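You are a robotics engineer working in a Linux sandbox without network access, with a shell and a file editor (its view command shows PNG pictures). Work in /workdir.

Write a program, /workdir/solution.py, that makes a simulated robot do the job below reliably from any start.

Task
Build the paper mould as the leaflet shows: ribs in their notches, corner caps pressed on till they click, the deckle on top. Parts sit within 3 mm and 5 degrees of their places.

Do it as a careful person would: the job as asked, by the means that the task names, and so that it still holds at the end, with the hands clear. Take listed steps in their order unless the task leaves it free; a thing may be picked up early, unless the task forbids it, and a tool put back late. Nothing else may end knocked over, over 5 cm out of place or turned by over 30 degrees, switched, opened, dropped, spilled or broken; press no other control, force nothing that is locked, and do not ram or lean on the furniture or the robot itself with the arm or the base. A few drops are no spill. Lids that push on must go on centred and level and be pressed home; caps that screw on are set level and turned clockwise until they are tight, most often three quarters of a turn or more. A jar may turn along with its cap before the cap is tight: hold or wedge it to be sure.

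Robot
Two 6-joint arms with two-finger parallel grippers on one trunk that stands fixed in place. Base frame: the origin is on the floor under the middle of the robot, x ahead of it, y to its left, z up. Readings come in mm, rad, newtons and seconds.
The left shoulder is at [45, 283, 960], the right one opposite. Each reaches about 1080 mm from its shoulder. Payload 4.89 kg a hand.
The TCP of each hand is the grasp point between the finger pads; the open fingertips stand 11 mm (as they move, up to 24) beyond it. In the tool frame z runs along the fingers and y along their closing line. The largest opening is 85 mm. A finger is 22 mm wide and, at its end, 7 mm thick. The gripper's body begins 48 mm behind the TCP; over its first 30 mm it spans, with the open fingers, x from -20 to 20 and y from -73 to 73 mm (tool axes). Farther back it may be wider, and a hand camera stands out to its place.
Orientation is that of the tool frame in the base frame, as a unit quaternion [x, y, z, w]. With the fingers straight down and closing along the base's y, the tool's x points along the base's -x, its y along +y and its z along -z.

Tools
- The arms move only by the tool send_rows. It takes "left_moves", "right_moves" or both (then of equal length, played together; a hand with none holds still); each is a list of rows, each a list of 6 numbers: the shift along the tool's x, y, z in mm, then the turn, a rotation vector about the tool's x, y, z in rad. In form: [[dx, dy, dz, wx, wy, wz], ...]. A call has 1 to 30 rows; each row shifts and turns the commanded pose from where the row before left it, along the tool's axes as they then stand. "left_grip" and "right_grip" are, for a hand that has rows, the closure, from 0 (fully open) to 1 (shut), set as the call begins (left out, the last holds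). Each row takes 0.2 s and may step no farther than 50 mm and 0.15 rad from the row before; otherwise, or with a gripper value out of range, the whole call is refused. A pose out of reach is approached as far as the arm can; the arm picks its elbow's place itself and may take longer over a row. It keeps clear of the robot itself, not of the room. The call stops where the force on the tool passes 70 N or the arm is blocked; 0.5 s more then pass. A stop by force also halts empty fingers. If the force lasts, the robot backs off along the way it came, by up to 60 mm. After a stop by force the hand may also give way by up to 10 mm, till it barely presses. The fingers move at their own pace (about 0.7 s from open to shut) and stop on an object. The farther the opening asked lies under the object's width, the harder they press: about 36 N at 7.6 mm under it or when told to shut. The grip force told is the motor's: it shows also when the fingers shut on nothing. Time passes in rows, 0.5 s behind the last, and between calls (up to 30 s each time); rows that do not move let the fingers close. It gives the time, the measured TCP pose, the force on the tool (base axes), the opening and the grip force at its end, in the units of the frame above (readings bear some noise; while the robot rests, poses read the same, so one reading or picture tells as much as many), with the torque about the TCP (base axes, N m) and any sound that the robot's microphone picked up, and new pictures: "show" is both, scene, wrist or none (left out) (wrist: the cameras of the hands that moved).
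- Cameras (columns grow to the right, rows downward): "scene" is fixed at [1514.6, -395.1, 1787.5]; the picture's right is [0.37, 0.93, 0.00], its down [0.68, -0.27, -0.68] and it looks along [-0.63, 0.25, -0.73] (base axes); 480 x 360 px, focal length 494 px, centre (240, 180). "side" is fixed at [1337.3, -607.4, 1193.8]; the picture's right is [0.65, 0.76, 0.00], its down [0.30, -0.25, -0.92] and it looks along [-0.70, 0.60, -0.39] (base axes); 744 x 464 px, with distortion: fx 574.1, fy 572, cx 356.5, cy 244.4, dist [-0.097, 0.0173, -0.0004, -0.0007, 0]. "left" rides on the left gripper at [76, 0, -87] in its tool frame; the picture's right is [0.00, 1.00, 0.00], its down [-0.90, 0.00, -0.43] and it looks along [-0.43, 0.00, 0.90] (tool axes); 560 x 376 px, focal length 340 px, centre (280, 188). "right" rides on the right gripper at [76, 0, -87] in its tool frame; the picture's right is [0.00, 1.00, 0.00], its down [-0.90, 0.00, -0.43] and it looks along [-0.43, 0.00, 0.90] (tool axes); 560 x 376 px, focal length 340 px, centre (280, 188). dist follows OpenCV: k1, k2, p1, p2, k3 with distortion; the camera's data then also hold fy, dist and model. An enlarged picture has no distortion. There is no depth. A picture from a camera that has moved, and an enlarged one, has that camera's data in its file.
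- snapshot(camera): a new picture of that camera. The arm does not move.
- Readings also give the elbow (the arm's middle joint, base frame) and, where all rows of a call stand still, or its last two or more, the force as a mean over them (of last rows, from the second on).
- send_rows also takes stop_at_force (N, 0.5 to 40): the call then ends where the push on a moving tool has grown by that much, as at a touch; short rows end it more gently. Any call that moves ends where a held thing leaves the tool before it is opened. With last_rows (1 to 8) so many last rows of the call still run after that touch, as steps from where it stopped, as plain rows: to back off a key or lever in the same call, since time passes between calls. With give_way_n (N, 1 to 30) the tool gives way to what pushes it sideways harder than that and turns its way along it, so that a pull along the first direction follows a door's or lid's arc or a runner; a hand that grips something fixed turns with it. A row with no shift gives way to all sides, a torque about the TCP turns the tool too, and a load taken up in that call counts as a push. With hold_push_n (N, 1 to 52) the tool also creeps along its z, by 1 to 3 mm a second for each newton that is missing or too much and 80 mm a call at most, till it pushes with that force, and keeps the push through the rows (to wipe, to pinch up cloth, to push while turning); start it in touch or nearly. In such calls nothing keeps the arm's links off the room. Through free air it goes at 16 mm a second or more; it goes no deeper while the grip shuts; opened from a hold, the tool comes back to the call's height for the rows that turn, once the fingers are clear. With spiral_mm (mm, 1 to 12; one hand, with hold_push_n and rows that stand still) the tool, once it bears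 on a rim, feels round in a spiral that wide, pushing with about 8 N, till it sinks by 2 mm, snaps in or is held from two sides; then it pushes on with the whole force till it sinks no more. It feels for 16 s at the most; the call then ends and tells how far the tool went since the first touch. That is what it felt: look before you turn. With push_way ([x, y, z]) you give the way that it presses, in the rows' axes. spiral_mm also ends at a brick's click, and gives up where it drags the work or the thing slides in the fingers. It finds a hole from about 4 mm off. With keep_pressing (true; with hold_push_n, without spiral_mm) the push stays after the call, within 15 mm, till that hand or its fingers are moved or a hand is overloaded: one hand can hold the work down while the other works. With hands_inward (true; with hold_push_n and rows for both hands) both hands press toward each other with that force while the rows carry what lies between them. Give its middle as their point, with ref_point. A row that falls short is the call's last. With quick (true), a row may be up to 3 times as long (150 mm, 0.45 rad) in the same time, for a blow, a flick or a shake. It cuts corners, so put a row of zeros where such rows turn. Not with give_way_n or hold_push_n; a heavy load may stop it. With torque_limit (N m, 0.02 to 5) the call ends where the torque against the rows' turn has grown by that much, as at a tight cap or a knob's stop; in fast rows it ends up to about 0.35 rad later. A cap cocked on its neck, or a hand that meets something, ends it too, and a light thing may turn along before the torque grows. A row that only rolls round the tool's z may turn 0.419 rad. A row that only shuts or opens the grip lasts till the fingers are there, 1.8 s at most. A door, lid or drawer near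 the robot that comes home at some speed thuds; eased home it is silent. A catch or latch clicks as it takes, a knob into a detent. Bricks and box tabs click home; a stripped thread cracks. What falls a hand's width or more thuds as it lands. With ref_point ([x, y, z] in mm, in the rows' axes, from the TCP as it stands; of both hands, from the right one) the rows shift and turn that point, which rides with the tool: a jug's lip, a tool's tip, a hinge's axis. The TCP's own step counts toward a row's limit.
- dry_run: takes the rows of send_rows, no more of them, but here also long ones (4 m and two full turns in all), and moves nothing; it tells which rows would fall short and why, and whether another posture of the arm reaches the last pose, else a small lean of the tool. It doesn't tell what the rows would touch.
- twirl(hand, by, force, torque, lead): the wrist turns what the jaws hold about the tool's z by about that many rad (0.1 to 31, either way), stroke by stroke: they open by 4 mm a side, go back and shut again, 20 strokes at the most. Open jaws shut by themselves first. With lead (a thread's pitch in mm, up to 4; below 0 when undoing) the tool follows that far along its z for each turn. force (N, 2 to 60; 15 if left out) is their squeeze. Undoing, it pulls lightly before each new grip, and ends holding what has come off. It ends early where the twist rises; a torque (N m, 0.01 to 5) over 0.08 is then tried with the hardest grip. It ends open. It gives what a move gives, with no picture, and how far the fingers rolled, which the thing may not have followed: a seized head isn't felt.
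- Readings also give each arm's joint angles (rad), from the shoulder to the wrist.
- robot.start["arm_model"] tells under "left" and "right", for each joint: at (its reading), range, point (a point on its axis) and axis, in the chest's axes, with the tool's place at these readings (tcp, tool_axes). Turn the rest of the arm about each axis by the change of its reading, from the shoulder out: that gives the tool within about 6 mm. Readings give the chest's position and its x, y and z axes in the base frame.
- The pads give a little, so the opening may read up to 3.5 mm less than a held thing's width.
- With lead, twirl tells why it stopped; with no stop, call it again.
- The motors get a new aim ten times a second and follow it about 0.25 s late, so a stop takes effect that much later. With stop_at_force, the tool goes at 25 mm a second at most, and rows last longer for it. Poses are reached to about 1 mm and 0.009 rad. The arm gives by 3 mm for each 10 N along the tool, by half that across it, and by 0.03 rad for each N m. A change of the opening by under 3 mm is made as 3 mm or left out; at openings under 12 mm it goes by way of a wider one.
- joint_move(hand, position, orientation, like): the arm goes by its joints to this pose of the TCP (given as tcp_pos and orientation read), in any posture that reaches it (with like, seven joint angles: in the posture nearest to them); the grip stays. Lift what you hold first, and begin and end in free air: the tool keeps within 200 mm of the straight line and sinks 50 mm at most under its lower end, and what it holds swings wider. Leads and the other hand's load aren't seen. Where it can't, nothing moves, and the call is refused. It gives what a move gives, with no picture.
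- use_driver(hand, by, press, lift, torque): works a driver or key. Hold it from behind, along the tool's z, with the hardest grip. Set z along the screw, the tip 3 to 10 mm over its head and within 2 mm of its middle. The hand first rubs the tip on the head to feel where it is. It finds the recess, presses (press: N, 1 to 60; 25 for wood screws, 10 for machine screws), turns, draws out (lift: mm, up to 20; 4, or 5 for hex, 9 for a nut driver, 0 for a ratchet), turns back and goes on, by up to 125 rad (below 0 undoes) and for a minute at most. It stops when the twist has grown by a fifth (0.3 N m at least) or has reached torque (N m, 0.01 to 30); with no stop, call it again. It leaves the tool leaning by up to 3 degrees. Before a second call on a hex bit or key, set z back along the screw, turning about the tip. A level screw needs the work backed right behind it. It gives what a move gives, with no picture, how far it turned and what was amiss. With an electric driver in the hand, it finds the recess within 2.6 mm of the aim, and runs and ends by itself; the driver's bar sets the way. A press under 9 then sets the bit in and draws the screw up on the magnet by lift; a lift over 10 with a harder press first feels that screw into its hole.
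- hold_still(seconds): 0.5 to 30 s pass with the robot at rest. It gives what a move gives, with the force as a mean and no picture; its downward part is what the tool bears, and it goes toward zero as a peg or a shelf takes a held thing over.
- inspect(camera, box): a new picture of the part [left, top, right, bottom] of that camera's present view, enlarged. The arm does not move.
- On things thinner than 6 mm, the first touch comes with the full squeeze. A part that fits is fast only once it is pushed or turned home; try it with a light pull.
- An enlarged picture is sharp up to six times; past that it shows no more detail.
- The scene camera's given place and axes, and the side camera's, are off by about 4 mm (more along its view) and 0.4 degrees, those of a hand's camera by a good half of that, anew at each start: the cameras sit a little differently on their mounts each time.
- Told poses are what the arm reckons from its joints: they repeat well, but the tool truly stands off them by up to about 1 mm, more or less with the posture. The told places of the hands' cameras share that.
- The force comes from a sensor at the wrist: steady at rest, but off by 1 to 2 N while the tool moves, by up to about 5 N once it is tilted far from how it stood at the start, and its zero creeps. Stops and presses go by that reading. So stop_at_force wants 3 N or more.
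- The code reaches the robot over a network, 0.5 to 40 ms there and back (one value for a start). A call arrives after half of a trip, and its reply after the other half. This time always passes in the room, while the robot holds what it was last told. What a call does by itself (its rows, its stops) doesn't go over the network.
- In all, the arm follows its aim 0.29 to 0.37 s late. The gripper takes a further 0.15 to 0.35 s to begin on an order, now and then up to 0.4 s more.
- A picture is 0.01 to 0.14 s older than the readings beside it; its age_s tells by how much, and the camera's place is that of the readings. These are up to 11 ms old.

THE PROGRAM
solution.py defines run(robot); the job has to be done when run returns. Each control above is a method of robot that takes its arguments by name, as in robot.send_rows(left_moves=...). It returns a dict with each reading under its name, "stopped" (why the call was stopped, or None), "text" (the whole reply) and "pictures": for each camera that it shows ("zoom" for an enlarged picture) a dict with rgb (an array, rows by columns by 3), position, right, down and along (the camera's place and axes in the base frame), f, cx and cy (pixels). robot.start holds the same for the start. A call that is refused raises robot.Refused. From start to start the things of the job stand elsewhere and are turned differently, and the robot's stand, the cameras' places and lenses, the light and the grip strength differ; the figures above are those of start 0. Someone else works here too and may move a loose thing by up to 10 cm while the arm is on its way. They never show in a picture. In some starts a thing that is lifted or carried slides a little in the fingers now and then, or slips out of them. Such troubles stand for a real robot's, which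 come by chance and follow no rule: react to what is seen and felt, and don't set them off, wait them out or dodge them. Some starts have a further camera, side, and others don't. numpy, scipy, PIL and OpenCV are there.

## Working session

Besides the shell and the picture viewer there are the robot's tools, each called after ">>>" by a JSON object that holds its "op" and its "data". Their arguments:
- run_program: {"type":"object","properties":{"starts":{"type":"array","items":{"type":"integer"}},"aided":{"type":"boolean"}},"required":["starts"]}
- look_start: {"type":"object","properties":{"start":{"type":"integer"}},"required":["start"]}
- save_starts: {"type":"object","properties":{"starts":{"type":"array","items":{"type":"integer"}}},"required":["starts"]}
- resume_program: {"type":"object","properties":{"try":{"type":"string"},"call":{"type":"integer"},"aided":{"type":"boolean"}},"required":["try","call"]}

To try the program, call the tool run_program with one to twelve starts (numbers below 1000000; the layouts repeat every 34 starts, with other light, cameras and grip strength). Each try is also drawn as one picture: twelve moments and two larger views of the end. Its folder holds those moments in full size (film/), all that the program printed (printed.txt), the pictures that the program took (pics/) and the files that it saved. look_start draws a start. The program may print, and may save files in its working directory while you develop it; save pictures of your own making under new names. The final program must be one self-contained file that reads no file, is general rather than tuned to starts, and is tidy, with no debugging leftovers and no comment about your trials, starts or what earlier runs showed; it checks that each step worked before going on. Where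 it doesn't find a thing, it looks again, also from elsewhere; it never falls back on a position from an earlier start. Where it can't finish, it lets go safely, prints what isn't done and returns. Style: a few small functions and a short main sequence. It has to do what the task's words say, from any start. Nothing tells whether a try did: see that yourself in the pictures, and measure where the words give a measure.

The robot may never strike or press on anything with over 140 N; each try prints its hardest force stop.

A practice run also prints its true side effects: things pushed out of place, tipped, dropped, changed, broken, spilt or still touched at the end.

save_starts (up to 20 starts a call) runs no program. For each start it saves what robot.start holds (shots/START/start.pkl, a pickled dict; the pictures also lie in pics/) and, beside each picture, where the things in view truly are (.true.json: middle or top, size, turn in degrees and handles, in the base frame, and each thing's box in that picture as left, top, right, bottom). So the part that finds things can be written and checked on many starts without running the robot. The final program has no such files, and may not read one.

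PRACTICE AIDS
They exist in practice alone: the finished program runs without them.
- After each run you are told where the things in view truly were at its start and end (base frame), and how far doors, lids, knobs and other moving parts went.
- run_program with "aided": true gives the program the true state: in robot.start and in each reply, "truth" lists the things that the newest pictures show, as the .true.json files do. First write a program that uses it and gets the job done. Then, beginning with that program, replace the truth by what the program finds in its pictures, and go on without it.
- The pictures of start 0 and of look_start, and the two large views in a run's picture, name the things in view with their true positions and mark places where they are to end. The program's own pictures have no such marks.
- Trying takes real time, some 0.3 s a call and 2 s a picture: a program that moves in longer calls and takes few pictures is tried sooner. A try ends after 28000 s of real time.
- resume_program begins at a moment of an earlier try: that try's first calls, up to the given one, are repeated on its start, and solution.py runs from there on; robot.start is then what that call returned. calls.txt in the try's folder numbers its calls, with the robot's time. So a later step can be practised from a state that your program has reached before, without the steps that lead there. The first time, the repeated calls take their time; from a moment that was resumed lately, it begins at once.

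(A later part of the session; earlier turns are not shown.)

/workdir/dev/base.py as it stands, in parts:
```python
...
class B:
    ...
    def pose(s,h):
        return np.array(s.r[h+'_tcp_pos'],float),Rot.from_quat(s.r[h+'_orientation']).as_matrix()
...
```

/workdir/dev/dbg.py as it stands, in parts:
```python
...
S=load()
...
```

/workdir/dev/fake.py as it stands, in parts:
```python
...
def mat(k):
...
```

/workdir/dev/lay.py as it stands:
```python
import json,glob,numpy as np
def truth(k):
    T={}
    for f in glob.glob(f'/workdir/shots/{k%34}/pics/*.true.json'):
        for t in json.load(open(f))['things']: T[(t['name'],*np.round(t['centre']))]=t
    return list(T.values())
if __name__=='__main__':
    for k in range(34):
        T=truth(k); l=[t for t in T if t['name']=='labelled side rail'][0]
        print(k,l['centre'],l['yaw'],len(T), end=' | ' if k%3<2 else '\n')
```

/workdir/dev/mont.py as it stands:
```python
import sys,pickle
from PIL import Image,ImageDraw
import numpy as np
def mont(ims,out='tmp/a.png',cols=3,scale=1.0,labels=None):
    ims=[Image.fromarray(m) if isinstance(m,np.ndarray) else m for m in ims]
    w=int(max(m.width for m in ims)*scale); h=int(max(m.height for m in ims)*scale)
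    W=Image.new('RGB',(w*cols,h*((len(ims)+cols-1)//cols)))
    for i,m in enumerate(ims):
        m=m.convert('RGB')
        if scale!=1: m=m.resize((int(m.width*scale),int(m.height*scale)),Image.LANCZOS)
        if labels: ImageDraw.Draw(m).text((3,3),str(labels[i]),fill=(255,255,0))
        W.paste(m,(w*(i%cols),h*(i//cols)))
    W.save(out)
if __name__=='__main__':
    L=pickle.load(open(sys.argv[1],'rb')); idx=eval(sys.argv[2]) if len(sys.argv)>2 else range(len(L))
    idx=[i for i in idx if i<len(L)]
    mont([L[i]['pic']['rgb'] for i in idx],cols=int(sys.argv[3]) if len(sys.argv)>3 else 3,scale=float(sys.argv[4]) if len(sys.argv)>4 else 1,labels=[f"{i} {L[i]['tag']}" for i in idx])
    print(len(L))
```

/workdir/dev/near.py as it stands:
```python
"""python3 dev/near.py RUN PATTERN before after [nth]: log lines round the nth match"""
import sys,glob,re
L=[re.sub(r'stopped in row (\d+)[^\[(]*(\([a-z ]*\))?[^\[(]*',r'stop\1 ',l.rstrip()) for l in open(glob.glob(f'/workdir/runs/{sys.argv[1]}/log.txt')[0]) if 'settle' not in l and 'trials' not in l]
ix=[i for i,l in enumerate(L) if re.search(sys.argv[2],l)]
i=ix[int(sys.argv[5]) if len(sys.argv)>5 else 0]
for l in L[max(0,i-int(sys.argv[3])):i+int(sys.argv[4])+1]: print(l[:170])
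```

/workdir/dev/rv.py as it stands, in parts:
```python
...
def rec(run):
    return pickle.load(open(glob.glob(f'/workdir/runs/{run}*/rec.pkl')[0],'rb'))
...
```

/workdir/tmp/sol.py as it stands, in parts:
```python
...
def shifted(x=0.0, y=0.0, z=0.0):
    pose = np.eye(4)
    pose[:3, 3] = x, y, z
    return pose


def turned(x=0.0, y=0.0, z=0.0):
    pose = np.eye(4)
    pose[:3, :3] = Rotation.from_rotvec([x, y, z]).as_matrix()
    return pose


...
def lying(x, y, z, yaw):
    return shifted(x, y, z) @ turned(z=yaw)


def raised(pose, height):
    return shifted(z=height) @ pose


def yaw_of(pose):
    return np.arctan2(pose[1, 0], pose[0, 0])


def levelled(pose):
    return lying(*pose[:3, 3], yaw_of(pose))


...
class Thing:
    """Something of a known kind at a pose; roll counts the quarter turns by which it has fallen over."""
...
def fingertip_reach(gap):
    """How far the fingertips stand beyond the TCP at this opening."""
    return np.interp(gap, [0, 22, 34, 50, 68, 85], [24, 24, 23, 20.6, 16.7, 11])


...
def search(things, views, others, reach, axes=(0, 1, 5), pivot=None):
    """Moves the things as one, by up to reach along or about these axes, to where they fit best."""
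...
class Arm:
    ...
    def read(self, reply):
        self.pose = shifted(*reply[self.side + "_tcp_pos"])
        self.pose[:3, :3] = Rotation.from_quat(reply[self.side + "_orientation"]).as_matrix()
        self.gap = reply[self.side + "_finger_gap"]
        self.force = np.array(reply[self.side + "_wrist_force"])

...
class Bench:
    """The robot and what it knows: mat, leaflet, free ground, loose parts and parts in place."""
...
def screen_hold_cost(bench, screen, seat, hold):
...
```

```bash
cd /workdir; cat dev/rv.py; ls dev; grep -n "workplace\|calibration" runs/028_start152/log.txt runs/021_start100/log.txt; grep -B3 -A3 "screen hold" runs/028_start152/log.txt
```

```text
"""python3 dev/rv.py RUN ids [cols scale]: draws recorded views with the model overlaid"""
from dbg import *
S.DEBUG=lambda *a:None
class A: pass
def rec(run):
    return pickle.load(open(glob.glob(f'/workdir/runs/{run}*/rec.pkl')[0],'rb'))
def pic(log,i):
    p=dict(list(log[i][2]['pictures'].values())[0]); p['rgb']=cv2.imdecode(p['rgb'],1); return p
def view(log,dump,i):
    for tag,vs,things in dump[::-1]:
        for id,side,tool,gap,mount in vs:
            if id==i:
                a=A(); a.pose,a.gap,a.mount,a.side=tool,gap,mount,side
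                return S.View(pic(log,i),a),[S.Thing(*t) for t in things],tag
    return None,None,None
if __name__=='__main__':
    log,dump=rec(sys.argv[1]); ims=[]; lab=[]
    for i in eval(sys.argv[2]+','):
        v,T,tag=view(log,dump,abs(i))
        ims.append(pic(log,abs(i))['rgb'] if v is None or i<0 else draw(v,T,T)); lab.append(f'{i} {tag}')
    mont(ims,cols=int(sys.argv[3]) if len(sys.argv)>3 else 3,scale=float(sys.argv[4]) if len(sys.argv)>4 else 1,labels=lab)
al.py
base.py
build.sh
calls.py
dbg.py
drift.py
ed.py
fake.py
fallen.py
lay.py
mont.py
near.py
odd.py
p1.py
p2.py
p3.py
p4.py
p5.py
p6.py
p7.py
p8.py
p9.py
rec.py
rv.py
scr.py
sum.py
sv.py
t1.py
t2.py
t20.py
t21.py
t22.py
t3.py
t4.py
t5.py
t6.py
t7.py
t8.py
t9.py
wrap.py
zs.py
runs/028_start152/log.txt:1:#20 workplace 0.77 650.00 124.00 0.00 (0.33 652.00 354.00 0.00)
runs/028_start152/log.txt:2:#45 calibration 0.78 P[650.4 119.7 739.4][0.  0.  0.1] ([-0.60 0.45 -2.93|4 2 -7.1] [-2.40 -0.29 3.19|-5 1 -4.3])
runs/021_start100/log.txt:1:#20 workplace 0.78 650.00 20.00 0.00 (0.51 770.00 234.00 0.09)
runs/021_start100/log.txt:2:#45 calibration 0.71 P[650.4  20.2 739.1][-0. -0. -0.] ([-1.39 -0.74 -3.00|-0 -4 5.1] [1.16 -1.27 -2.33|-2 0 0.1])
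#305   single <rib [701.8 121.8 751. ] -90.0> 0.90 (0.90)
#305 placed <rib [701.8 121.8 751. ] -90.0> True 1.35 (v303 v304 v305)
#305 STEP screen
#305 screen hold (P[-116.    -1.5    9.7][171.4   0.  180. ] P[116.   -1.5   9.7][-171.4    0.    -0. ])
#311 refit <screen [377.2 212.2 756.5] -9.5> 0.53 v311
#312 refit <screen [377.6 213.6 756.3] -9.5> 0.67 v312
#315 carry 209.45 [-14.3   3.4   2. ] [13.8 -2.   0.8]
```

```bash
cd /workdir; cat src/e_handle.py
```

```text
# ---------------------------------------------------------------- picking up and setting down

LEAD = {"side rail": 8.0, "end rail": 28.0, "rib": 18.0, "cap": 22.0, "deckle": 22.0, "screen": 18.0}
TOLERANCE = {"side rail": (0.4, 0.5), "end rail": (0.5, 0.6), "rib": (0.7, 0.3), "cap": (0.35, 0.35), "deckle": (0.8, 1.0)}
APPROACH = [0, -4, -11, 0, 0, -0.03]
HELD_SPREAD = [3, 0.7, 0.7, 0.004, 0.02, 0.01]
FRAME_SPREAD = [2, 2, 1.2, 0.003, 0.003, 0.015]
LEVEL_SPREAD = [1, 1, 0.001, 0.00001, 0.00001, 0.01]
FINGER_PLAY, LOOK_HEIGHT = 5.0, 65.0
MEETING_HEIGHT, STAND_OFF = 110.0, 100.0
SLANT_HOLD = (shifted(0, 3.5, 2) @ turned(x=-0.96) @ shifted(y=-11) @ turned(z=np.pi / 2) @ FINGERS_DOWN
              @ shifted(z=-fingertip_reach(0)))
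ALMOST_UPRIGHT = turned(x=-0.2)
SPLAY = 0.055  # how far the tool strays away from the shoulder for each newton that it presses down


def grips(thing, plain):
    """Tool poses in the part's frame that take it, with their costs; plain ones are upright and central."""
    kind, tips = thing.kind, (7 if thing.height > 20 else 2.5, thing.height - 5)
    handles = {"cap": [(turned(z=k * np.pi / 6), 0) for k in ([3] if thing.roll else range(6))], "side rail": [(np.eye(4), 68)],
               "deckle": [(shifted(x=s * PIN_X) @ turned(z=np.pi / 2), 34) for s in (-1, 1)]
               + [(shifted(y=s * PIN_Y), 51) for s in (-1, 1)]}.get(kind, [(np.eye(4), 51)])
    pitches = (0,) if plain else (0, -0.25, 0.25, -0.5, 0.5)
    rolls = (0, -0.15, 0.15, -0.3, 0.3, -0.45, 0.45)[:1 if plain or kind != "rib" else 3 if thing.roll else 7]
    styles = [(0, pitch, roll) for pitch in pitches for roll in rolls] + [(1, 0, 0)]
    poses, costs = [], []
    for (handle, length), flip, (shallow, pitch, roll) in itertools.product(handles, (0, np.pi), styles):
        height = tips[shallow] + 11 * abs(np.sin(pitch)) + 13 * abs(np.sin(roll))
        tool = (turned(z=flip) @ shifted(0, -(11 - height) * np.tan(roll), height) @ FINGERS_DOWN @ turned(x=roll)
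                @ turned(y=pitch) @ shifted(z=-fingertip_reach(0)))
        for along in np.arange(-length, length + 1, 17):
            if not plain or abs(along) <= length / 2:
                poses.append(handle @ shifted(x=along) @ tool)
                costs.append(abs(along) / 20 + 3 * abs(pitch) + 12 * abs(roll) + 4 * shallow
                             + (kind == "deckle" and length > 40))
    return np.array(poses), np.array(costs)


def squared(holds):
    """The holds once the pads have turned a rib, taken aslant, flat against them."""
    holds = np.asarray(holds)
    roll = np.arctan2(holds[..., 2, 1], holds[..., 1, 1])
    roll = np.where(np.abs(holds[..., 1, 1]) > 0.6, (roll + np.pi / 2) % np.pi - np.pi / 2, 0)
    turns = np.array([shifted(z=11) @ turned(x=-r) @ shifted(z=-11) for r in np.ravel(roll)])
    return turns.reshape(holds.shape) @ holds


def finger_room(poses, width, things):
    """For each tool pose, how far the fingers, opened round this width, stay from the things."""
    gap = width + 2 * FINGER_PLAY
    points = [[x, s * (gap / 2 + y), 24 - z] for s in (-1, 1) for x in (-11, -5, 0, 5, 11)
              for y, z in ((0, 0), (8, 0), (8, 5), (15, 7), (15, 16), (15, 25))]
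    points = apply(poses, points)
    return np.min([thing.distance(points).min(1) for thing in things] + [np.full(len(poses), 99.0)], axis=0)


def grip_costs(bench, arm, thing, pose, holds):
    """What speaks against each of these holds of the thing lying at this pose."""
    tools = thing.at(pose).settled @ holds
    room = finger_room(tools, thing.width, [part for part in bench.parts if part is not thing])
    able = arm.can_take(tools, 12, thing.width + 2 * FINGER_PLAY) & arm.can_take(raised(tools, LOOK_HEIGHT), 8) & (room > -1.5)
    return np.where(able, np.maximum(5 - room, 0) ** 2 / 6 + 0.1 * np.abs(arm.posture(tools)[1]), np.inf)


def plan_move(bench, thing, pose, goals, plain):
    """The best arm, hold and index of the goal for taking the thing there from this pose, or None."""
    holds, costs = grips(thing, plain)
    best, least, gripped = None, np.inf, squared(holds)
    for arm in bench.arms:
        start = costs + bench.whim(len(costs)) + grip_costs(bench, arm, thing, pose, holds) + 0.5 * arm.parked
        for index, goal in enumerate(goals if np.isfinite(start).any() else ()):
            total = start + grip_costs(bench, arm, thing, goal, gripped)
            total += 0.2 * abs(yaw_of(np.linalg.inv(pose) @ goal))
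            if total.min() < least:
                best, least = (arm, holds[total.argmin()], index), total.min()
    return best


def refit(bench, thing, view):
    """Measures a loose part anew, near where it was last seen."""
    search([thing], [view], bench.parts, 4.0, (0, 1) if thing.kind == "cap" else (0, 1, 5))
    fitting = fit([thing], [view], bench.parts, LYING_SPREAD)
    DEBUG("refit", thing, fitting, view)
    if fitting < (0.35 if thing.kind == "screen" else 0.5):
        raise Trouble(f"the {thing.kind} is no longer where it was")


def check_hold(arm):
    if abs(arm.gap - arm.held.width) > 4:
        raise Trouble(f"the {arm.held.kind} is not in the fingers")


def measure_held(bench, arm, views):
    """Finds how the part sits in the fingers, also after it has slid in them."""
    check_hold(arm)
    thing, pads, trials = arm.held, arm.pose @ shifted(z=11), []
    for reach, axes in ((0, ()), (2.5, (0, 1, 2)), (3, (0, 2, 4)), (8, (0, 2, 4))):
        thing.pose = arm.load
        if reach:
            search([thing], views[:1], [], reach, axes, pads)
        trials.append((fit([thing], views, bench.parts, HELD_SPREAD, (2, 1.5, 1, 0.6, 0.4), pads), thing.pose))
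        if reach and max(trial[0] for trial in trials) > 0.7:
            break
    fitting, thing.pose = max(trials, key=lambda trial: trial[0])
    DEBUG("held", thing, [t[0] for t in trials], step_between(arm.load, thing.pose), views)
    if fitting < 0.4:
        raise Trouble(f"the {thing.kind} does not sit in the fingers")
    arm.grip = np.linalg.inv(thing.pose) @ arm.pose


def frame_middle(bench):
    return bench.built["labelled side rail"].pose @ shifted(y=PIN_Y)


def measure_frame(bench, views, extra=()):
    """Measures the parts in place anew, as one body."""
    if bench.built:
        built, middle = [*bench.built.values(), *extra], frame_middle(bench)
        level = lying(*middle[:2, 3], bench.table + MAT_THICKNESS + 1, yaw_of(middle))
        move_together(built, middle, step_between(middle, level))
        search(built, views[:1], bench.parts, 3.0, pivot=level)
        fitting = fit(built, views, bench.parts, FRAME_SPREAD, (2, 1.5, 1, 0.6, 0.4), frame_middle(bench))
        DEBUG("frame", fitting, step_between(middle, frame_middle(bench)), views)
        if fitting < 0.35:
            raise Trouble("the frame is no longer where it was")


def measure_pin(bench, seat, views):
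    """Measures the pin at this seat by itself, and shifts the frame to suit."""
    pin = Thing("pin", seat)
    fitting = fit([pin], views, [part for part in bench.loose if part.kind == "cap"], LEVEL_SPREAD)
    DEBUG("pin", fitting, step_between(seat, pin.pose))
    if fitting > 0.5:
        move_together(bench.built.values(), seat, step_between(seat, pin.pose) * [1, 1, 0, 0, 0, 0])


def grasp(bench, arm, thing, hold):
    arm.travel(raised(thing.settled @ hold, LOOK_HEIGHT))
    refit(bench, thing, arm.view())
    arm.catch_up()
    goal = thing.settled @ hold
    room = finger_room(goal[None], thing.width, [part for part in bench.parts if part is not thing])[0]
    arm.set_gap(thing.width + 2 * np.clip(room + FINGER_PLAY - 1, 2.5, FINGER_PLAY))
    arm.slide(raised(goal, 40))
    if arm.slide(goal, 5.0, stop_at_force=7):
        raise Trouble(f"the fingers met something on the way to the {thing.kind}")
    arm.set_gap(0)
    off = step_between(goal, arm.pose)
    arm.held, arm.grip, arm.origin = thing, squared(hold) @ stepped(off * [1, 0, 1, 0, 1, 0]), goal
    DEBUG("gripped", thing, arm.gap, off)
    check_hold(arm)


def way_clear(thing, other, way, gap):
    """The shift along this way that leaves the gap, as seen from above, between the thing and the other."""
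    shifts = np.arange(45)[:, None] * unit(way * [1, 1, 0])
    return next((s for s in shifts if other.plan_distance(thing.outline + s).min() >= gap), shifts[-1])


def pick(bench, arm, thing, hold):
    """Takes the part, draws it out from under the screen's edge if need be, and lifts it."""
    bench.at_hand, screen = thing, bench.loose_screen
    grasp(bench, arm, thing, hold)
    if screen and thing.place[2] < screen.place[2] - 10:
        out = way_clear(thing, screen, thing.place - screen.place, 3)
        if out.any():
            arm.slide(shifted(*out) @ arm.aim, 3.0)
    arm.rise(15, 8.0)
    check_hold(arm)


def let_go(arm):
    arm.set_gap(min(arm.gap + 2 * FINGER_PLAY, 85))
    if arm.held:
        arm.held.pose = arm.load
    arm.held = None
    arm.rise(LOOK_HEIGHT, 12.0)
    arm.set_gap(85)


def put_back(arm):
    """Sets what the hand still holds down where it came from, and opens the hand."""
    DEBUG("put back", arm.pose, arm.gap, arm.view())
    if arm.held and arm.gap > 3:
        arm.travel(raised(arm.origin, 30), 25.0)
        arm.rise(-33, 1.5, stop_at_force=4)
    let_go(arm)


def lower(arm, goal, force=4):
    """Lowers the held part till it meets something; gives how far above the goal it then is."""
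    depth = arm.load[2, 3] - goal[2, 3]
    arm.rise(-depth - 2.5 - force / 4, 1.5, stop_at_force=force)
    short = arm.load[2, 3] - goal[2, 3]
    DEBUG("lowered", short, arm.force, step_between(goal, arm.load))
    return short


def free_spots(bench, thing, obstacles):
    """Poses on the bare table or the mat where the thing could lie clear of these things; the best first."""
    main = bench.nearest_arm(bench.mat.place)
    places = bench.plan.points[::8, ::8].reshape(-1, 3) - [0, 0, 8]
    places = places[(bench.room_at(places) > 15) | (thing.kind == "deckle")]
    places = places[main.can_take([shifted(*p + 80 * UP) @ FINGERS_DOWN for p in places], 40)]
    yaws = yaw_of(thing.pose) + np.pi / 8 * np.arange(-3, 5) * (2 * bool(thing.roll) if thing.kind == "cap" else 1)
    poses = np.array([turned(z=yaw) for yaw in np.unique(yaws)])[None].repeat(len(places), 0)
    poses[..., :3, 3] = places[:, None]
    poses = poses.reshape(-1, 4, 4)
    outline = thing.at(np.eye(4)).outline[::2]
    poses = poses[bench.room_at(apply(poses, outline)).min(1) > 12]
    points = apply(poses, outline)
    off_mat = bench.mat.plan_distance(points)
    poses[off_mat.max(1) < 0, 2, 3] += MAT_THICKNESS
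    room = np.min([other.plan_distance(points).min(1) - 14 * (other.kind == "screen")
                   for other in obstacles if other is not thing], axis=0)
    turn = np.abs(np.cross(poses[:, :3, 0], thing.pose[:3, 0])[:, 2])
    cost = np.linalg.norm(poses[:, :3, 3] - thing.place, axis=1) + 40 * turn + 40 * np.maximum(24 - room, 0)
    usable = (room > 14) & ((off_mat.min(1) > 2) | (off_mat.max(1) < 0))
    return poses[usable][np.argsort(cost[usable])]


def handy_spots(bench, thing, obstacles):
    """The free spots from which the thing could later be taken to the mat."""
    on_mat = [bench.mat.pose @ shifted(z=30) @ turned(z=k * np.pi / 2) for k in range(4)]
    spots = free_spots(bench, thing, obstacles)[::3][:80]
    return (spot for spot in spots if plan_move(bench, thing, spot, on_mat, True))


def lay_down(bench, arm, spot):
    thing = arm.held
    arm.travel(raised(spot @ arm.grip, 15), 30.0)
    measure_held(bench, arm, [arm.view()])
    if thing.leans:
        arm.slide(raised(spot @ arm.grip, 15), 5.0)
    lower(arm, spot)
    let_go(arm)
    thing.pose = lying(*thing.place[:2], spot[2, 3], yaw_of(thing.pose))
    refit(bench, thing, arm.view())


def set_aside(bench, thing, avoid=(), suits=lambda spot: True):
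    """Lays a loose part on a free spot that suits, off the frame's ground or else these things; tells if it could."""
    for spot in filter(suits, handy_spots(bench, thing, [*(avoid or [bench.site]), *bench.parts])):
        move = plan_move(bench, thing, thing.pose, [spot], False)
        if move:
            arm, hold, _ = move
            DEBUG("aside", thing, spot, arm.side, hold)
            pick(bench, arm, thing, hold)
            lay_down(bench, arm, spot)
            return True
    return False


def make_room_for(bench, thing):
    """Takes the smaller parts off a spot that would then be free for this one; tells if it could."""
    small = [part for part in bench.loose if part.radius < thing.radius - 10]
    spots = handy_spots(bench, thing, [bench.site] + [part for part in bench.parts if part not in small])
    choices = [(ground, [part for part in small if ground.plan_distance(part.outline).min() < 16])
               for ground in map(thing.at, itertools.islice(spots, 20))]
    for ground, blockers in sorted(choices, key=lambda choice: len(choice[1]))[:3]:
        DEBUG("make room", ground, blockers)
        if all(set_aside(bench, part, [bench.site, ground]) for part in blockers):
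            return True
    return False


def cheapest_holds(bench, arm, thing, pose, count):
    holds, costs = grips(thing, False)
    costs = costs + bench.whim(len(costs)) + grip_costs(bench, arm, thing, pose, holds)
    return [holds[i] for i in np.argsort(costs)[:count] if np.isfinite(costs[i])]


def plan_hand_over(bench, bar, righted, change):
    """Giver and taker with their holds, the bar's pose in the air between them, and the taker's spot; or None."""
    half_way = turned(*-step_between(np.eye(4), change)[3:] / 2)
    places = sorted(itertools.product(range(400, 801, 80), range(-240, 81, 80)), key=lambda p: np.linalg.norm(p - bar.place[:2]))
    meetings = np.array([lying(x, y, bench.table + MEETING_HEIGHT, yaw + flip) @ half_way
                         for x, y in places for yaw in (0, -0.4, 0.4) for flip in (0, np.pi)])

    def postures(arm, tools):
        able = (arm.sign * tools[:, 1, 2] < 0) & arm.can_take(tools, 20) & arm.can_take(tools @ shifted(z=-STAND_OFF), 20)
        return able, arm.posture(tools, bar.height + 2 * FINGER_PLAY)[2]

    for spot in itertools.islice(handy_spots(bench, righted, [bench.site] + bench.parts), 0, 40, 4):
        for giver, taker in itertools.permutations(sorted(bench.arms, key=lambda arm: arm.parked)):
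            gives = [(hold, *postures(giver, meetings @ squared(hold))) for hold in cheapest_holds(bench, giver, bar, bar.pose, 30)]
            takes = [(hold, *postures(taker, meetings @ change @ hold)) for hold in cheapest_holds(bench, taker, righted, spot, 50)]
            for (give, can_give, balls), (take, can_take, others) in itertools.product(gives, takes):
                able = np.flatnonzero(can_give & can_take)
                able = able[distance_between(balls[able], others[able]) > 15]
                if len(able) and np.allclose(take, squared(take)):
                    return giver, give, taker, take, meetings[able[0]], spot
    return None


def hand_over(bench, bar):
    """Gives a fallen bar a quarter turn by passing it from one hand to the other; tells if it could."""
    righted = Thing(bar.kind, levelled(bar.pose), 0 if bar.roll == 3 else bar.roll - 1)
    change = bar.shape.frame @ np.linalg.inv(righted.shape.frame)
    plan = plan_hand_over(bench, bar, righted, change)
    if not plan:
        return False
    giver, give, taker, take, meeting, spot = plan
    DEBUG("hand over", bar, giver.side, give, take, meeting, spot)
    pick(bench, giver, bar, give)
    giver.travel(meeting @ giver.grip, 30.0)
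    taker.travel(meeting @ change @ take @ shifted(z=-STAND_OFF), together=True)
    taker.set_gap(righted.width + 2 * FINGER_PLAY + 4)
    leaver = taker
    try:
        measure_held(bench, giver, [giver.view()])
        goal = giver.load @ change @ take
        if taker.slide(goal @ shifted(z=-35)) or taker.slide(goal, 4.0, stop_at_force=7):
            raise Trouble(f"the fingers met something on the way to the {bar.kind}")
        taker.set_gap(0)
        DEBUG("taken", taker.gap, taker.force, giver.force, step_between(goal, taker.pose), taker.view())
        if abs(taker.gap - righted.width) > 4:
            raise Trouble(f"the second hand got no hold of the {bar.kind}")
        bar.roll, giver.held, leaver = righted.roll, None, giver
        taker.held, taker.grip, taker.origin = bar, take, spot @ take
    finally:
        leaver.set_gap(leaver.gap + 2 * FINGER_PLAY)
        leaver.slide(leaver.aim @ shifted(z=-STAND_OFF), 10.0)
        leaver.set_gap(85)
        leaver.park()
    lay_down(bench, taker, spot)
    return True


def tipping_arms(bench, cap, pose):
    """The arms that can take a cap lying at this pose aslant, and swing it upright."""
    tools = np.array([pose @ SLANT_HOLD, pose @ ALMOST_UPRIGHT @ np.linalg.inv(cap.shape.frame) @ SLANT_HOLD])
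    able = []
    for arm in bench.arms:
        balls = arm.posture(tools, cap.width + 2 * FINGER_PLAY)[2]
        clear = all((part.distance(balls[..., :3]) > balls[..., 3] + 12).all() for part in bench.parts if part is not cap)
        if clear and arm.can_take(tools, 15).all() and arm.leg(*raised(tools, LOOK_HEIGHT), 30.0):
            able.append(arm)
    return sorted(able, key=lambda arm: arm.parked)


def tip_up(bench, cap):
    """Stands a fallen cap up, if need be after laying it down the right way round for that; tells if it could."""
    arms = tipping_arms(bench, cap, cap.settled)
    if not arms:
        return set_aside(bench, cap, suits=partial(tipping_arms, bench, cap))
    arm, spot = arms[0], cap.settled
    DEBUG("tip up", cap, arm.side)
    pick(bench, arm, cap, SLANT_HOLD)
    arm.grip, cap.roll = np.linalg.inv(cap.shape.frame) @ arm.grip, 0
    lay_down(bench, arm, spot @ ALMOST_UPRIGHT)
    return True


def stand_up(bench, part):
    """Brings a part that has fallen over, or leans on something, to lie upright."""
    turn = tip_up if part.kind == "cap" else hand_over
    for _ in range(5):
        if (part.roll or part.leans) and not (part.roll and turn(bench, part) or set_aside(bench, part)):
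            break
    if part.roll or part.leans:
        raise Trouble(f"the fallen {part.kind} cannot be set upright")


def sight(bench, arm, seat, close):
    """Measures the held part and, unless that hides it, the frame in the same pictures."""
    views = [arm.view()]
    if close:
        length = arm.held.shape.half[0] - 10 if arm.held.kind != "cap" else 0
        ends = apply(raised(seat(), 18), [[s * length, 0, 0] for s in (-1, 1)])
        views.append(arm.view(min(ends, key=lambda p: np.linalg.norm(p - views[0].camera[:3, 3])), 2.5))
    measure_held(bench, arm, views)
    if arm.held.kind != "deckle":
        measure_frame(bench, views)
    if close and arm.held.kind == "cap":
        measure_pin(bench, seat(), views[1:])


def misfit(arm, seat):
    """The level step from the held part to its seat, and its size in parts of what is allowed."""
    miss = step_between(levelled(arm.load), seat) * [1, 1, 0, 0, 0, 1]
    along, across = TOLERANCE[arm.held.kind]
    return miss, max(abs(miss[0]) / along, (abs(miss[1]) + abs(miss[5]) * (arm.held.radius - 8)) / across)


def align(bench, arm, seat):
    """Brings the held part over its seat, always arriving the same way, till it is seen to be in line."""
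    trim = np.zeros(6)
    for attempt in range(20):
        aim = raised(seat() @ stepped(trim), LEAD[arm.held.kind]) @ arm.grip
        if arm.follow(glide(arm.aim, aim @ stepped(APPROACH), 15) + [raised(aim, h) for h in (9, 6, 3, 0)]):
            raise Trouble(f"the {arm.held.kind} was lost over its place")
        check_hold(arm)
        miss, size = misfit(arm, seat())
        trim += 0.7 * miss
        DEBUG("settle", attempt, miss, size)
        if size < 1 + 0.05 * attempt or attempt == 0:
            sight(bench, arm, seat, True)
            DEBUG("align", attempt, *misfit(arm, seat()))
            if misfit(arm, seat())[1] < 1 + 0.05 * attempt:
                return


def insert(bench, arm, seat):
    """Lowers the held part into its seat; where it meets a rim, lifts it and lines it up anew."""
    kind = arm.held.kind
    for _ in range(3 if kind == "deckle" else 6):
        align(bench, arm, seat)
        short = lower(arm, seat(), 5 if kind in ("rib", "side rail") else 9)
        check_hold(arm)
        if short < (4.5 if kind == "cap" else 3):
            return
        arm.rise(max(LEAD[kind] - short, 6), 6.0)
    raise Trouble(f"the {kind} does not go into its place")


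def press_cap(bench, seat):
    """Presses the cap with the shut fingertips till it clicks."""
    top = lying(*seat[:3, 3], 0) @ shifted(z=CAP_HEIGHT + fingertip_reach(0))
    turns = np.array([top @ turned(z=k * np.pi / 6) @ FINGERS_DOWN for k in range(12)])
    ways = [(arm, pose) for arm in bench.arms for pose in turns[arm.can_take(turns, 5) & arm.can_take(raised(turns, 20), 5)]]
    if not ways:
        raise Trouble("neither arm can press the cap")
    arm, touch = max(ways, key=lambda way: way[1][:3, 0] @ way[0].aim[:3, 0] - 3 * way[0].parked)
    arm.set_gap(0)
    arm.travel(raised(touch, 8), 20.0)
    arm.rise(-12, 1.5, stop_at_force=5)
    DEBUG("touch", step_between(touch, arm.pose), arm.force)
    touch, inward = arm.aim, unit((arm.base - seat[:3, 3]) * [1, 1, 0])
    for force in (25, 40, 52, 52):
        if not bench.clicked():
            braced = shifted(*inward * SPLAY * force) @ touch
            arm.follow(glide(arm.aim, braced, 1.0, count=3) + [braced] * 4, hold_push_n=force)
            DEBUG("pressed", force, step_between(touch, arm.pose), arm.force, bench.heard[-1])
    arm.follow(glide(arm.aim, raised(touch, 10), 4.0) + glide(raised(touch, 10), raised(touch, LOOK_HEIGHT), 20.0))
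    arm.set_gap(85)
    arm.catch_up()
    if not bench.clicked():
        raise Trouble("the cap does not click")


def seat_turns(kind):
    """The turns about the upright with which a part fits its seat just as well."""
    return [turned(z=turn) for turn in {"side rail": [0], "cap": np.arange(12) * np.pi / 6}.get(kind, [0, np.pi])]


def move_to_seat(bench, thing, seat):
    return plan_move(bench, thing, thing.pose, seat @ seat_turns(thing.kind), thing.kind != "deckle")


def fit_in(bench, thing, seat):
    """Takes a loose part to its seat."""
    move = move_to_seat(bench, thing, seat())
    if not move:
        raise Trouble(f"no hold takes the {thing.kind} to its place")
    arm, hold, index = move
    DEBUG("fit in", thing, arm.side, hold)

    def goal():
        return seat() @ seat_turns(thing.kind)[index]

    if thing.kind == "deckle":
        arm.travel(raised(goal() @ hold, 55))
        measure_frame(bench, [arm.view()])
    pick(bench, arm, thing, hold)
    arm.travel(raised(goal() @ arm.grip, 55), 30.0)
    sight(bench, arm, goal, False)
    insert(bench, arm, goal)
    let_go(arm)
    thing.pose = lying(*thing.place[:2], goal()[2, 3], yaw_of(thing.pose))


def offset_from(thing, seat):
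    """How far the thing's farthest point lies from where it would in the seat, seen from above."""
    points = thing.shape.solid.reshape(-1, 3) * (thing.kind != "cap")
    offsets = apply(thing.pose, points) - apply(seat @ seat_turns(thing.kind), points)
    return np.linalg.norm(offsets[..., :2], axis=2).max(1).min()


def frame_views(bench, detail=None):
    """A view down on the mat, or on a detail there, and enlarged ones; by the arm that is at work if it can."""
    for arm in sorted(bench.arms, key=lambda arm: (arm.parked, np.linalg.norm(arm.base - bench.mat.place))):
        views = bench.look_at(arm, bench.mat.place + 20 * UP if detail is None else detail, 260)
        if views and detail is not None:
            return views + [arm.view(detail, 3.0)]
        if views:
            return views + [arm.view(point, 2.0) for point in apply(bench.mat.pose, [[-60, 0, 20], [60, 0, 20]])]
    raise Trouble("neither arm can look at the mat")


def measure_singly(bench, part, views, reach):
    """Measures where one part in place lies, a side rail also whole notches off; tells if it is there at all."""
    start, trials = part.pose, []
    for notches in (0, -1, 1) if part.kind == "side rail" else (0,):
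        part.pose = start @ shifted(x=notches * (NOTCHES[1] - NOTCHES[0]))
        search([part], views, bench.parts, reach, (0, 1) if part.kind == "cap" else (0, 1, 5))
        trials.append((fit([part], views, bench.parts, LEVEL_SPREAD if bench.built else FRAME_SPREAD), part.pose))
    fitting, part.pose = max(trials, key=lambda trial: trial[0])
    DEBUG("  single", part, fitting, [t[0] for t in trials])
    return fitting > 0.5


def is_seated(bench, part, seat):
    """Looks down on the frame, measures it anew and tells if this part is in its seat."""
    views = frame_views(bench, part.place if part.kind == "cap" else None)
    measure_frame(bench, views, [part])
    for other in bench.built.values() if bench.loose_screen not in (None, part) else ():
        measure_singly(bench, other, views, 1.0)
    there = measure_singly(bench, part, views, 2.0)
    DEBUG("placed", part, there, offset_from(part, seat()), views)
    return there and offset_from(part, seat()) < 2.5


def find_frame(bench):
    """Measures the frame after a knock; side rails that are not yet joined count as loose if they are gone."""
    if bench.built:
        views, rails = frame_views(bench), list(bench.built.items())[:2]
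        search(list(bench.built.values()), views[:1], bench.parts, 15.0, pivot=frame_middle(bench))
        for name, rail in rails[::-1] if "screen" not in bench.built else ():
            search([rail], views[:1], bench.parts, 8.0)
            if not measure_singly(bench, rail, views, 2.0) and "end rail 1" not in bench.built:
                bench.built = dict(rails[:rails.index((name, rail))])
        measure_frame(bench, views)


def true_up(bench, rail, seat):
    """Slides the plain side rail back to its seat if it has been pushed out of line."""
    for _ in range(3):
        move = offset_from(rail, seat()) > 2 and plan_move(bench, rail, rail.pose, [seat()], True)
        if move:
            arm, hold, _ = move
            DEBUG("true up", offset_from(rail, seat()))
            before = rail.pose
            grasp(bench, arm, rail, hold)
            arm.slide(seat() @ np.linalg.inv(before) @ arm.aim, 1.0, stop_at_force=10)
            let_go(arm)
            find_frame(bench)
```

```bash
cd /workdir/dev; cat dbg.py | head -30; cat fake.py | head -40; cat > lean.py <<'E'
from rv import *
import re, itertools
def bench_of(run):
    log,dump=rec(run)
    class R: pass
    r=R(); r.start=dict(log[0][2]); r.start['pictures']={k:{**p,'rgb':cv2.imdecode(p['rgb'],1)} for k,p in r.start['pictures'].items()}
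    b=S.Bench(r)
    txt=open(glob.glob(f'/workdir/runs/{run}*/log.txt')[0]).read()
    m=re.findall(r'workplace \S+ (\S+) (\S+) (\S+) \(\S+ (\S+) (\S+) (\S+)\)',txt)[-1]; m=list(map(float,m))
    b.mat=S.Thing('mat',S.lying(m[0],m[1],740,m[2])); b.leaflet=S.lying(m[3],m[4],740,m[5])
    n=int(re.search(r'#(\d+) screen hold',txt).group(1))
    things=[d for d in dump if d[1][0][0]<=n][-1][2]
    T=[S.Thing(*t) for t in things]
    screen=[t for t in T if t.kind=='screen'][0]
    b.built={i:t for i,t in enumerate(T) if t.kind in('side rail','end rail','rib')}
    return b,screen
for run in sys.argv[1:]:
    b,screen=bench_of(run)
    seat=S.raised(b.mat.pose,24)
    screen.pose=S.levelled(screen.pose@S.turned(z=np.pi*(np.cos(S.yaw_of(screen.pose)-S.yaw_of(seat))<0)))
    for turn,half in ((np.pi/2,80),(0,105),(np.pi,105)):
        out=[]
        for lean in (0,-.04,.04,-.07,.07,-.1,.1,-.15,.15):
            height=S.fingertip_reach(62)-4-28*abs(lean)
            hold=np.array([S.turned(z=turn)@S.turned(x=lean)@S.turned(z=side)@S.shifted(half+11,0,height)@S.turned(z=np.pi)@S.FINGERS_DOWN for side in (0,np.pi)])
            out.append(f"{lean}:{S.screen_hold_cost(b,screen,seat,hold):.2f}")
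        print(run,round(turn,2),*out)
E
python3 lean.py 028_start152 022_start118 021_start100
```

```text
import sys,pickle,glob,os
sys.path.insert(0,'/workdir/dev')
from mont import mont
def load(*names):
    src=''.join(open(f).read() for f in sorted(glob.glob('/workdir/src/*.py')))
    open('/workdir/tmp/sol.py','w').write(src)
    sys.path.insert(0,'/workdir/tmp')
    import sol
    return sol
S=load()
import numpy as np, cv2
np.set_printoptions(precision=2,suppress=True,linewidth=200)
def draw(view,things,others=(),k=1,fingers=False):
    im=cv2.resize(np.clip(view.rgb,0,255).astype(np.uint8),None,fx=k,fy=k,interpolation=cv2.INTER_CUBIC)
    for t in things:
        for e in S.edges_in([t],[view],others):
            e.measure(0.5); off,w=e.nearest()
            px=(view.project(S.apply(t.pose,e.points))+0.5)*k-0.5
            for p,o,ww in zip(px,off,w):
                ok=ww>0.2 and abs(o)<max(0.9,0.35*e.scale)
                cv2.circle(im,(int(p[0]*16),int(p[1]*16)),12,(0,255,0) if ok else (255,0,255),-1,cv2.LINE_AA,4)
    if fingers:
        sh=S.Shape(list(S.finger_boxes(view.gap)))
        for p in (view.project(S.apply(view.tool,sh.edges[:,:3]))+0.5)*k-0.5:
            if abs(p).max()<3000: cv2.circle(im,(int(p[0]*16),int(p[1]*16)),8,(0,255,255),-1,cv2.LINE_AA,4)
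    return im
"""a bench without robot, from the truth of a layout"""
from dbg import *
from lay import truth
S.DEBUG=lambda *a:None
KIND={'labelled side rail':'side rail','plain side rail':'side rail','end rail':'end rail','mould rib':'rib','wire screen':'screen','deckle frame':'deckle','corner cap':'cap'}
class R: pass
def bench(k):
    r=R(); r.start=pickle.load(open(f'/workdir/shots/{k}/start.pkl','rb'))
    return S.Bench(r)
def things(k):
    out=[]
    for t in truth(k):
        if t['name'] not in KIND: continue
        kind=KIND[t['name']]; yaw=np.radians(t['yaw'])+(np.pi/2 if kind in('rib','end rail') else 0)
        p=S.lying(t['centre'][0],t['centre'][1],t['foot_top_z'][0],yaw)
        if not any(o.kind==kind and np.linalg.norm(o.place-p[:3,3])<5 for o in out): out.append(S.Thing(kind,p))
    return out
def leaflet(k):
    t=[t for t in truth(k) if t['name']=='mould leaflet'][0]
    return S.lying(t['centre'][0],t['centre'][1],740,np.radians(t['yaw']))@S.shifted(y=-100)
def mat(k):
    st=pickle.load(open(f'/workdir/shots/{k%34}/start.pkl','rb')); best=None
    g=np.array([(x,y,742.) for x in range(-120,121,8) for y in range(-96,97,8)])
    for x in range(500,901,50):
        for y in range(-180,221,50):
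            sc=0
            for cam in ('scene','left','right'):
                p=st['pictures'][cam]; d=g+(x,y,0)-p['position']; z=d@p['along']
                u=(p['cx']+p['f']*(d@p['right'])/z).astype(int); v=(p['cy']+p['f']*(d@p['down'])/z).astype(int)
                rgb=np.asarray(p['rgb'],float); ok=(u>=0)&(v>=0)&(u<rgb.shape[1])&(v<rgb.shape[0])
                c=rgb[v[ok],u[ok]]
                sc+=(((c[:,1]>=c[:,0])&(c[:,1]>c[:,2]-4)&(c[:,1]<110)&(c[:,1]>22)).sum()-((c[:,2]>c[:,0]+18)&(c[:,2]>90)).sum())*(3 if cam=='scene' else 1)
            if best is None or sc>best[0]: best=(sc,x,y)
    return S.lying(best[1],best[2],740,0)
def full(k):
    b=bench(k); b.leaflet=leaflet(k); b.loose=things(k); b.mat=S.Thing('mat',mat(k)); return b
028_start152 1.57 0:1.39 -0.04:1.26 0.04:1.66 -0.07:1.20 0.07:1.89 -0.1:1.17 0.1:2.14 -0.15:1.20 0.15:inf
028_start152 0 0:inf -0.04:inf 0.04:inf -0.07:inf 0.07:inf -0.1:inf 0.1:inf -0.15:inf 0.15:inf
028_start152 3.14 0:inf -0.04:inf 0.04:inf -0.07:inf 0.07:inf -0.1:0.83 0.1:inf -0.15:1.14 0.15:inf
022_start118 1.57 0:1.49 -0.04:1.38 0.04:1.73 -0.07:1.33 0.07:1.94 -0.1:1.32 0.1:inf -0.15:1.36 0.15:inf
022_start118 0 0:inf -0.04:inf 0.04:inf -0.07:inf 0.07:inf -0.1:inf 0.1:inf -0.15:inf 0.15:inf
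022_start118 3.14 0:inf -0.04:inf 0.04:inf -0.07:inf 0.07:inf -0.1:0.83 0.1:inf -0.15:1.14 0.15:inf
021_start100 1.57 0:0.66 -0.04:1.04 0.04:0.49 -0.07:1.38 0.07:0.42 -0.1:1.77 0.1:0.41 -0.15:inf 0.15:0.57
021_start100 0 0:0.58 -0.04:0.62 0.04:0.62 -0.07:0.70 0.07:0.70 -0.1:0.83 0.1:0.83 -0.15:1.60 0.15:1.14
021_start100 3.14 0:0.58 -0.04:0.62 0.04:0.62 -0.07:0.70 0.07:0.70 -0.1:0.83 0.1:0.83 -0.15:1.14 0.15:1.14
```

```bash
cd /workdir; python3 - <<'E'
import glob,re,collections
import numpy as np
D=collections.defaultdict(list)
for f in sorted(glob.glob('runs/02[2-8]_*/log.txt')):
    step=None
    for l in open(f):
        p=l.split()
        if len(p)>2 and p[1]=='STEP': step=' '.join(p[2:]).rstrip('1234 ')
        if len(p)>2 and p[1]=='frame': D[step].append((float(p[2]),f.split('/')[1],p[0],l.count('v')))
for k,v in D.items():
    v.sort(); a=np.array([x[0] for x in v])
    print(k,len(a),np.percentile(a,[1,5,50]).round(2),v[:7])
E
```

```text
plain side rail 278 [0.66 0.74 0.85] [(0.64, '023_start132', '#98', 2), (0.65, '022_start103', '#108', 2), (0.66, '022_start103', '#112', 2), (0.66, '024_start127', '#208', 3), (0.67, '023_start132', '#102', 2), (0.69, '023_start126', '#133', 3), (0.71, '023_start130', '#151', 2)]
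end rail 579 [0.75 0.81 0.91] [(0.7, '027_start142', '#187', 3), (0.71, '027_start139', '#380', 1), (0.71, '027_start139', '#497', 2), (0.73, '022_start123', '#453', 2), (0.74, '027_start139', '#563', 3), (0.75, '027_start139', '#201', 3), (0.75, '027_start140', '#212', 3)]
rib 868 [0.79 0.82 0.89] [(0.77, '024_start133', '#255', 3), (0.78, '022_start117', '#247', 1), (0.79, '022_start117', '#266', 3), (0.79, '023_start132', '#173', 3), (0.79, '026_start13', '#278', 3), (0.79, '026_start2', '#354', 2), (0.79, '026_start2', '#437', 2)]
screen 385 [0.25 0.77 0.92] [(0.2, '027_start143', '#382', 3), (0.21, '027_start143', '#385', 3), (0.22, '027_start143', '#393', 3), (0.24, '027_start143', '#401', 3), (0.25, '027_start143', '#409', 3), (0.26, '027_start143', '#374', 3), (0.3, '027_start143', '#417', 3)]
cap 846 [0.54 0.71 0.93] [(0.32, '028_start155', '#342', 1), (0.41, '027_start141', '#324', 1), (0.43, '027_start141', '#356', 2), (0.5, '027_start141', '#327', 2), (0.51, '027_start141', '#331', 2), (0.53, '022_start121', '#352', 2), (0.53, '022_start121', '#359', 2)]
deckle 108 [0.82 0.88 0.97] [(0.71, '026_start35', '#485', 3), (0.82, '022_start110', '#439', 1), (0.84, '022_start117', '#513', 1), (0.85, '022_start119', '#481', 1), (0.87, '028_start139', '#436', 3), (0.88, '022_start122', '#498', 1), (0.88, '027_start138', '#517', 1)]
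```

```bash
cd /workdir; python3 dev/near.py 028_start155 "frame 0.32" 12 25; python3 dev/rv.py 028_start155 '342,-342' 2 1.4; cp tmp/a.png tmp/b.png;  python3 dev/rv.py 027_start141 '324,327' 2 1.4; python3 -c "
import cv2,numpy as np
cv2.imwrite('/workdir/tmp/a.png',np.vstack([cv2.imread('/workdir/tmp/b.png'),cv2.imread('/workdir/tmp/a.png')]))"
```

```text
#322 holes [-0.54  0.07 -0.54  0.79 -0.65 -0.05 -0.66  0.31]
#323 carry 159.70 [-1.  15.3 -0.5] [  0.8 -14.7   0.5]
#323 threaded 17.86 1.70
#324 carry 159.90 [ 0.4 13.7 -0.5] [ -0.7 -13.6  -0.5]
#333 frame 0.99 [-1.02 -0.23 -0.04|-2 2 -3.6] (v331 v332 v333)
#333   single <screen [598.7  19.8 764.6] -0.1> 1.00 (1.00)
#333 placed <screen [598.7  19.8 764.6] -0.1> True 0.03 (v331 v332 v333)
#333 STEP cap 1
#333 fit in <cap [ 507.3 -116.6  739.5] 0.0> left P[-0.   0.  26.5][-180.    0.  150.]
#335 refit <cap [ 507.4 -116.6  739.5] 0.0> 1.00 v335
#339 gripped <cap [ 507.4 -116.6  739.5] 0.0> 12.80 [0.10 -0.14 -0.60|0 0 6.7]
#342 held <cap [504.4 -49.1 822.5] -0.4> (0.89 0.89) [-0.15 -0.30 0.00|-1 -1 -0.0] (v342)
#342 frame 0.32 [-0.02 -0.14 -0.10|0 -1 -1.4] (v342)
#342 TROUBLE the frame is no longer where it was
#343 put back P[504.5 -48.7 849.6][-180.     0.   149.6] 12.80 v343
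#352 frame 0.97 [0.20 0.10 -0.05|0 -0 2.8] (v350 v351 v352)
#361 fallen ((0.92 507.03 -116.85) (0.78 497.03 99.15) (0.77 507.03 -116.85) (0.76 495.03 107.15)) 0:1.00 0:1.00 3:0.54 3:0.52 3:0.49 3:0.48
#367 fallen ((0.95 507.39 -116.88) (0.83 277.39 23.12) (0.81 497.39 99.12) (0.77 501.39 91.12)) 0:1.00 3:0.84 3:0.76 3:0.51 3:0.50 3:0.44
#367 lost 1.00 0 P[ 507.3 -117.   739.9][ -0.    0.  -13.8] (v355 v357 v359 v361 v363 v364 v366 v367)
#367 STEP cap 1
#367 fit in <cap [ 507.3 -117.   739.9] -13.8> right P[-0.  -0.  26.5][-180.    0. -150.]
#369 refit <cap [ 507.4 -116.7  739.8] -13.8> 1.00 v369
#373 gripped <cap [ 507.4 -116.7  739.8] -13.8> 12.80 [0.70 -0.11 0.32|-5 3 6.2]
#376 held <cap [504.7 -49.3 821.7] -0.3> (0.95 0.95) [0.09 0.20 0.01|0 -1 0.0] (v376)
#376 frame 0.65 [0.20 -0.10 -0.51|1 1 0.1] (v376)
#379 held <cap [504.5 -49.6 787.5] 0.0> (0.96 0.96) [-0.17 -0.11 0.27|-1 1 -0.0] (v378 v379)
#379 frame 0.61 [1.15 0.77 -2.03|2 -4 1.6] (v378 v379)
#379 pin 0.91 [-0.07 -0.00 -0.00|-0 -0 -0.0]
#379 align 0 [1.87 0.99 -0.00|0 0 -0.0] 5.35
#382 held <cap [506.1 -48.8 785.3] -0.2> (0.94 0.94) [-0.09 -0.07 0.18|0 -1 -0.0] (v381 v382)
#382 frame 0.68 [0.09 0.02 0.18|1 -2 -1.6] (v381 v382)
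#382 pin 0.91 [-0.16 -0.06 -0.00|-0 -0 -0.0]
#382 align 1 [-0.02 0.25 -0.00|0 0 3.5] 0.72
#383 lowered 4.38 [-1.   0.   0.4] [-0.08 -0.21 4.38|-0 3 -3.6]
#389 touch [0.17 -0.90 -4.00|-6 -2 -4.7] [-0.9  0.2  1.2]
#390 SOUND heard: snap
#390 pressed 25 [0.02 0.35 1.70|0 -8 -0.0] [-4.7 -0.6 25.4] snap
#395 frame 0.85 [-0.74 -0.69 2.26|-4 7 0.2] (v394 v395)
```

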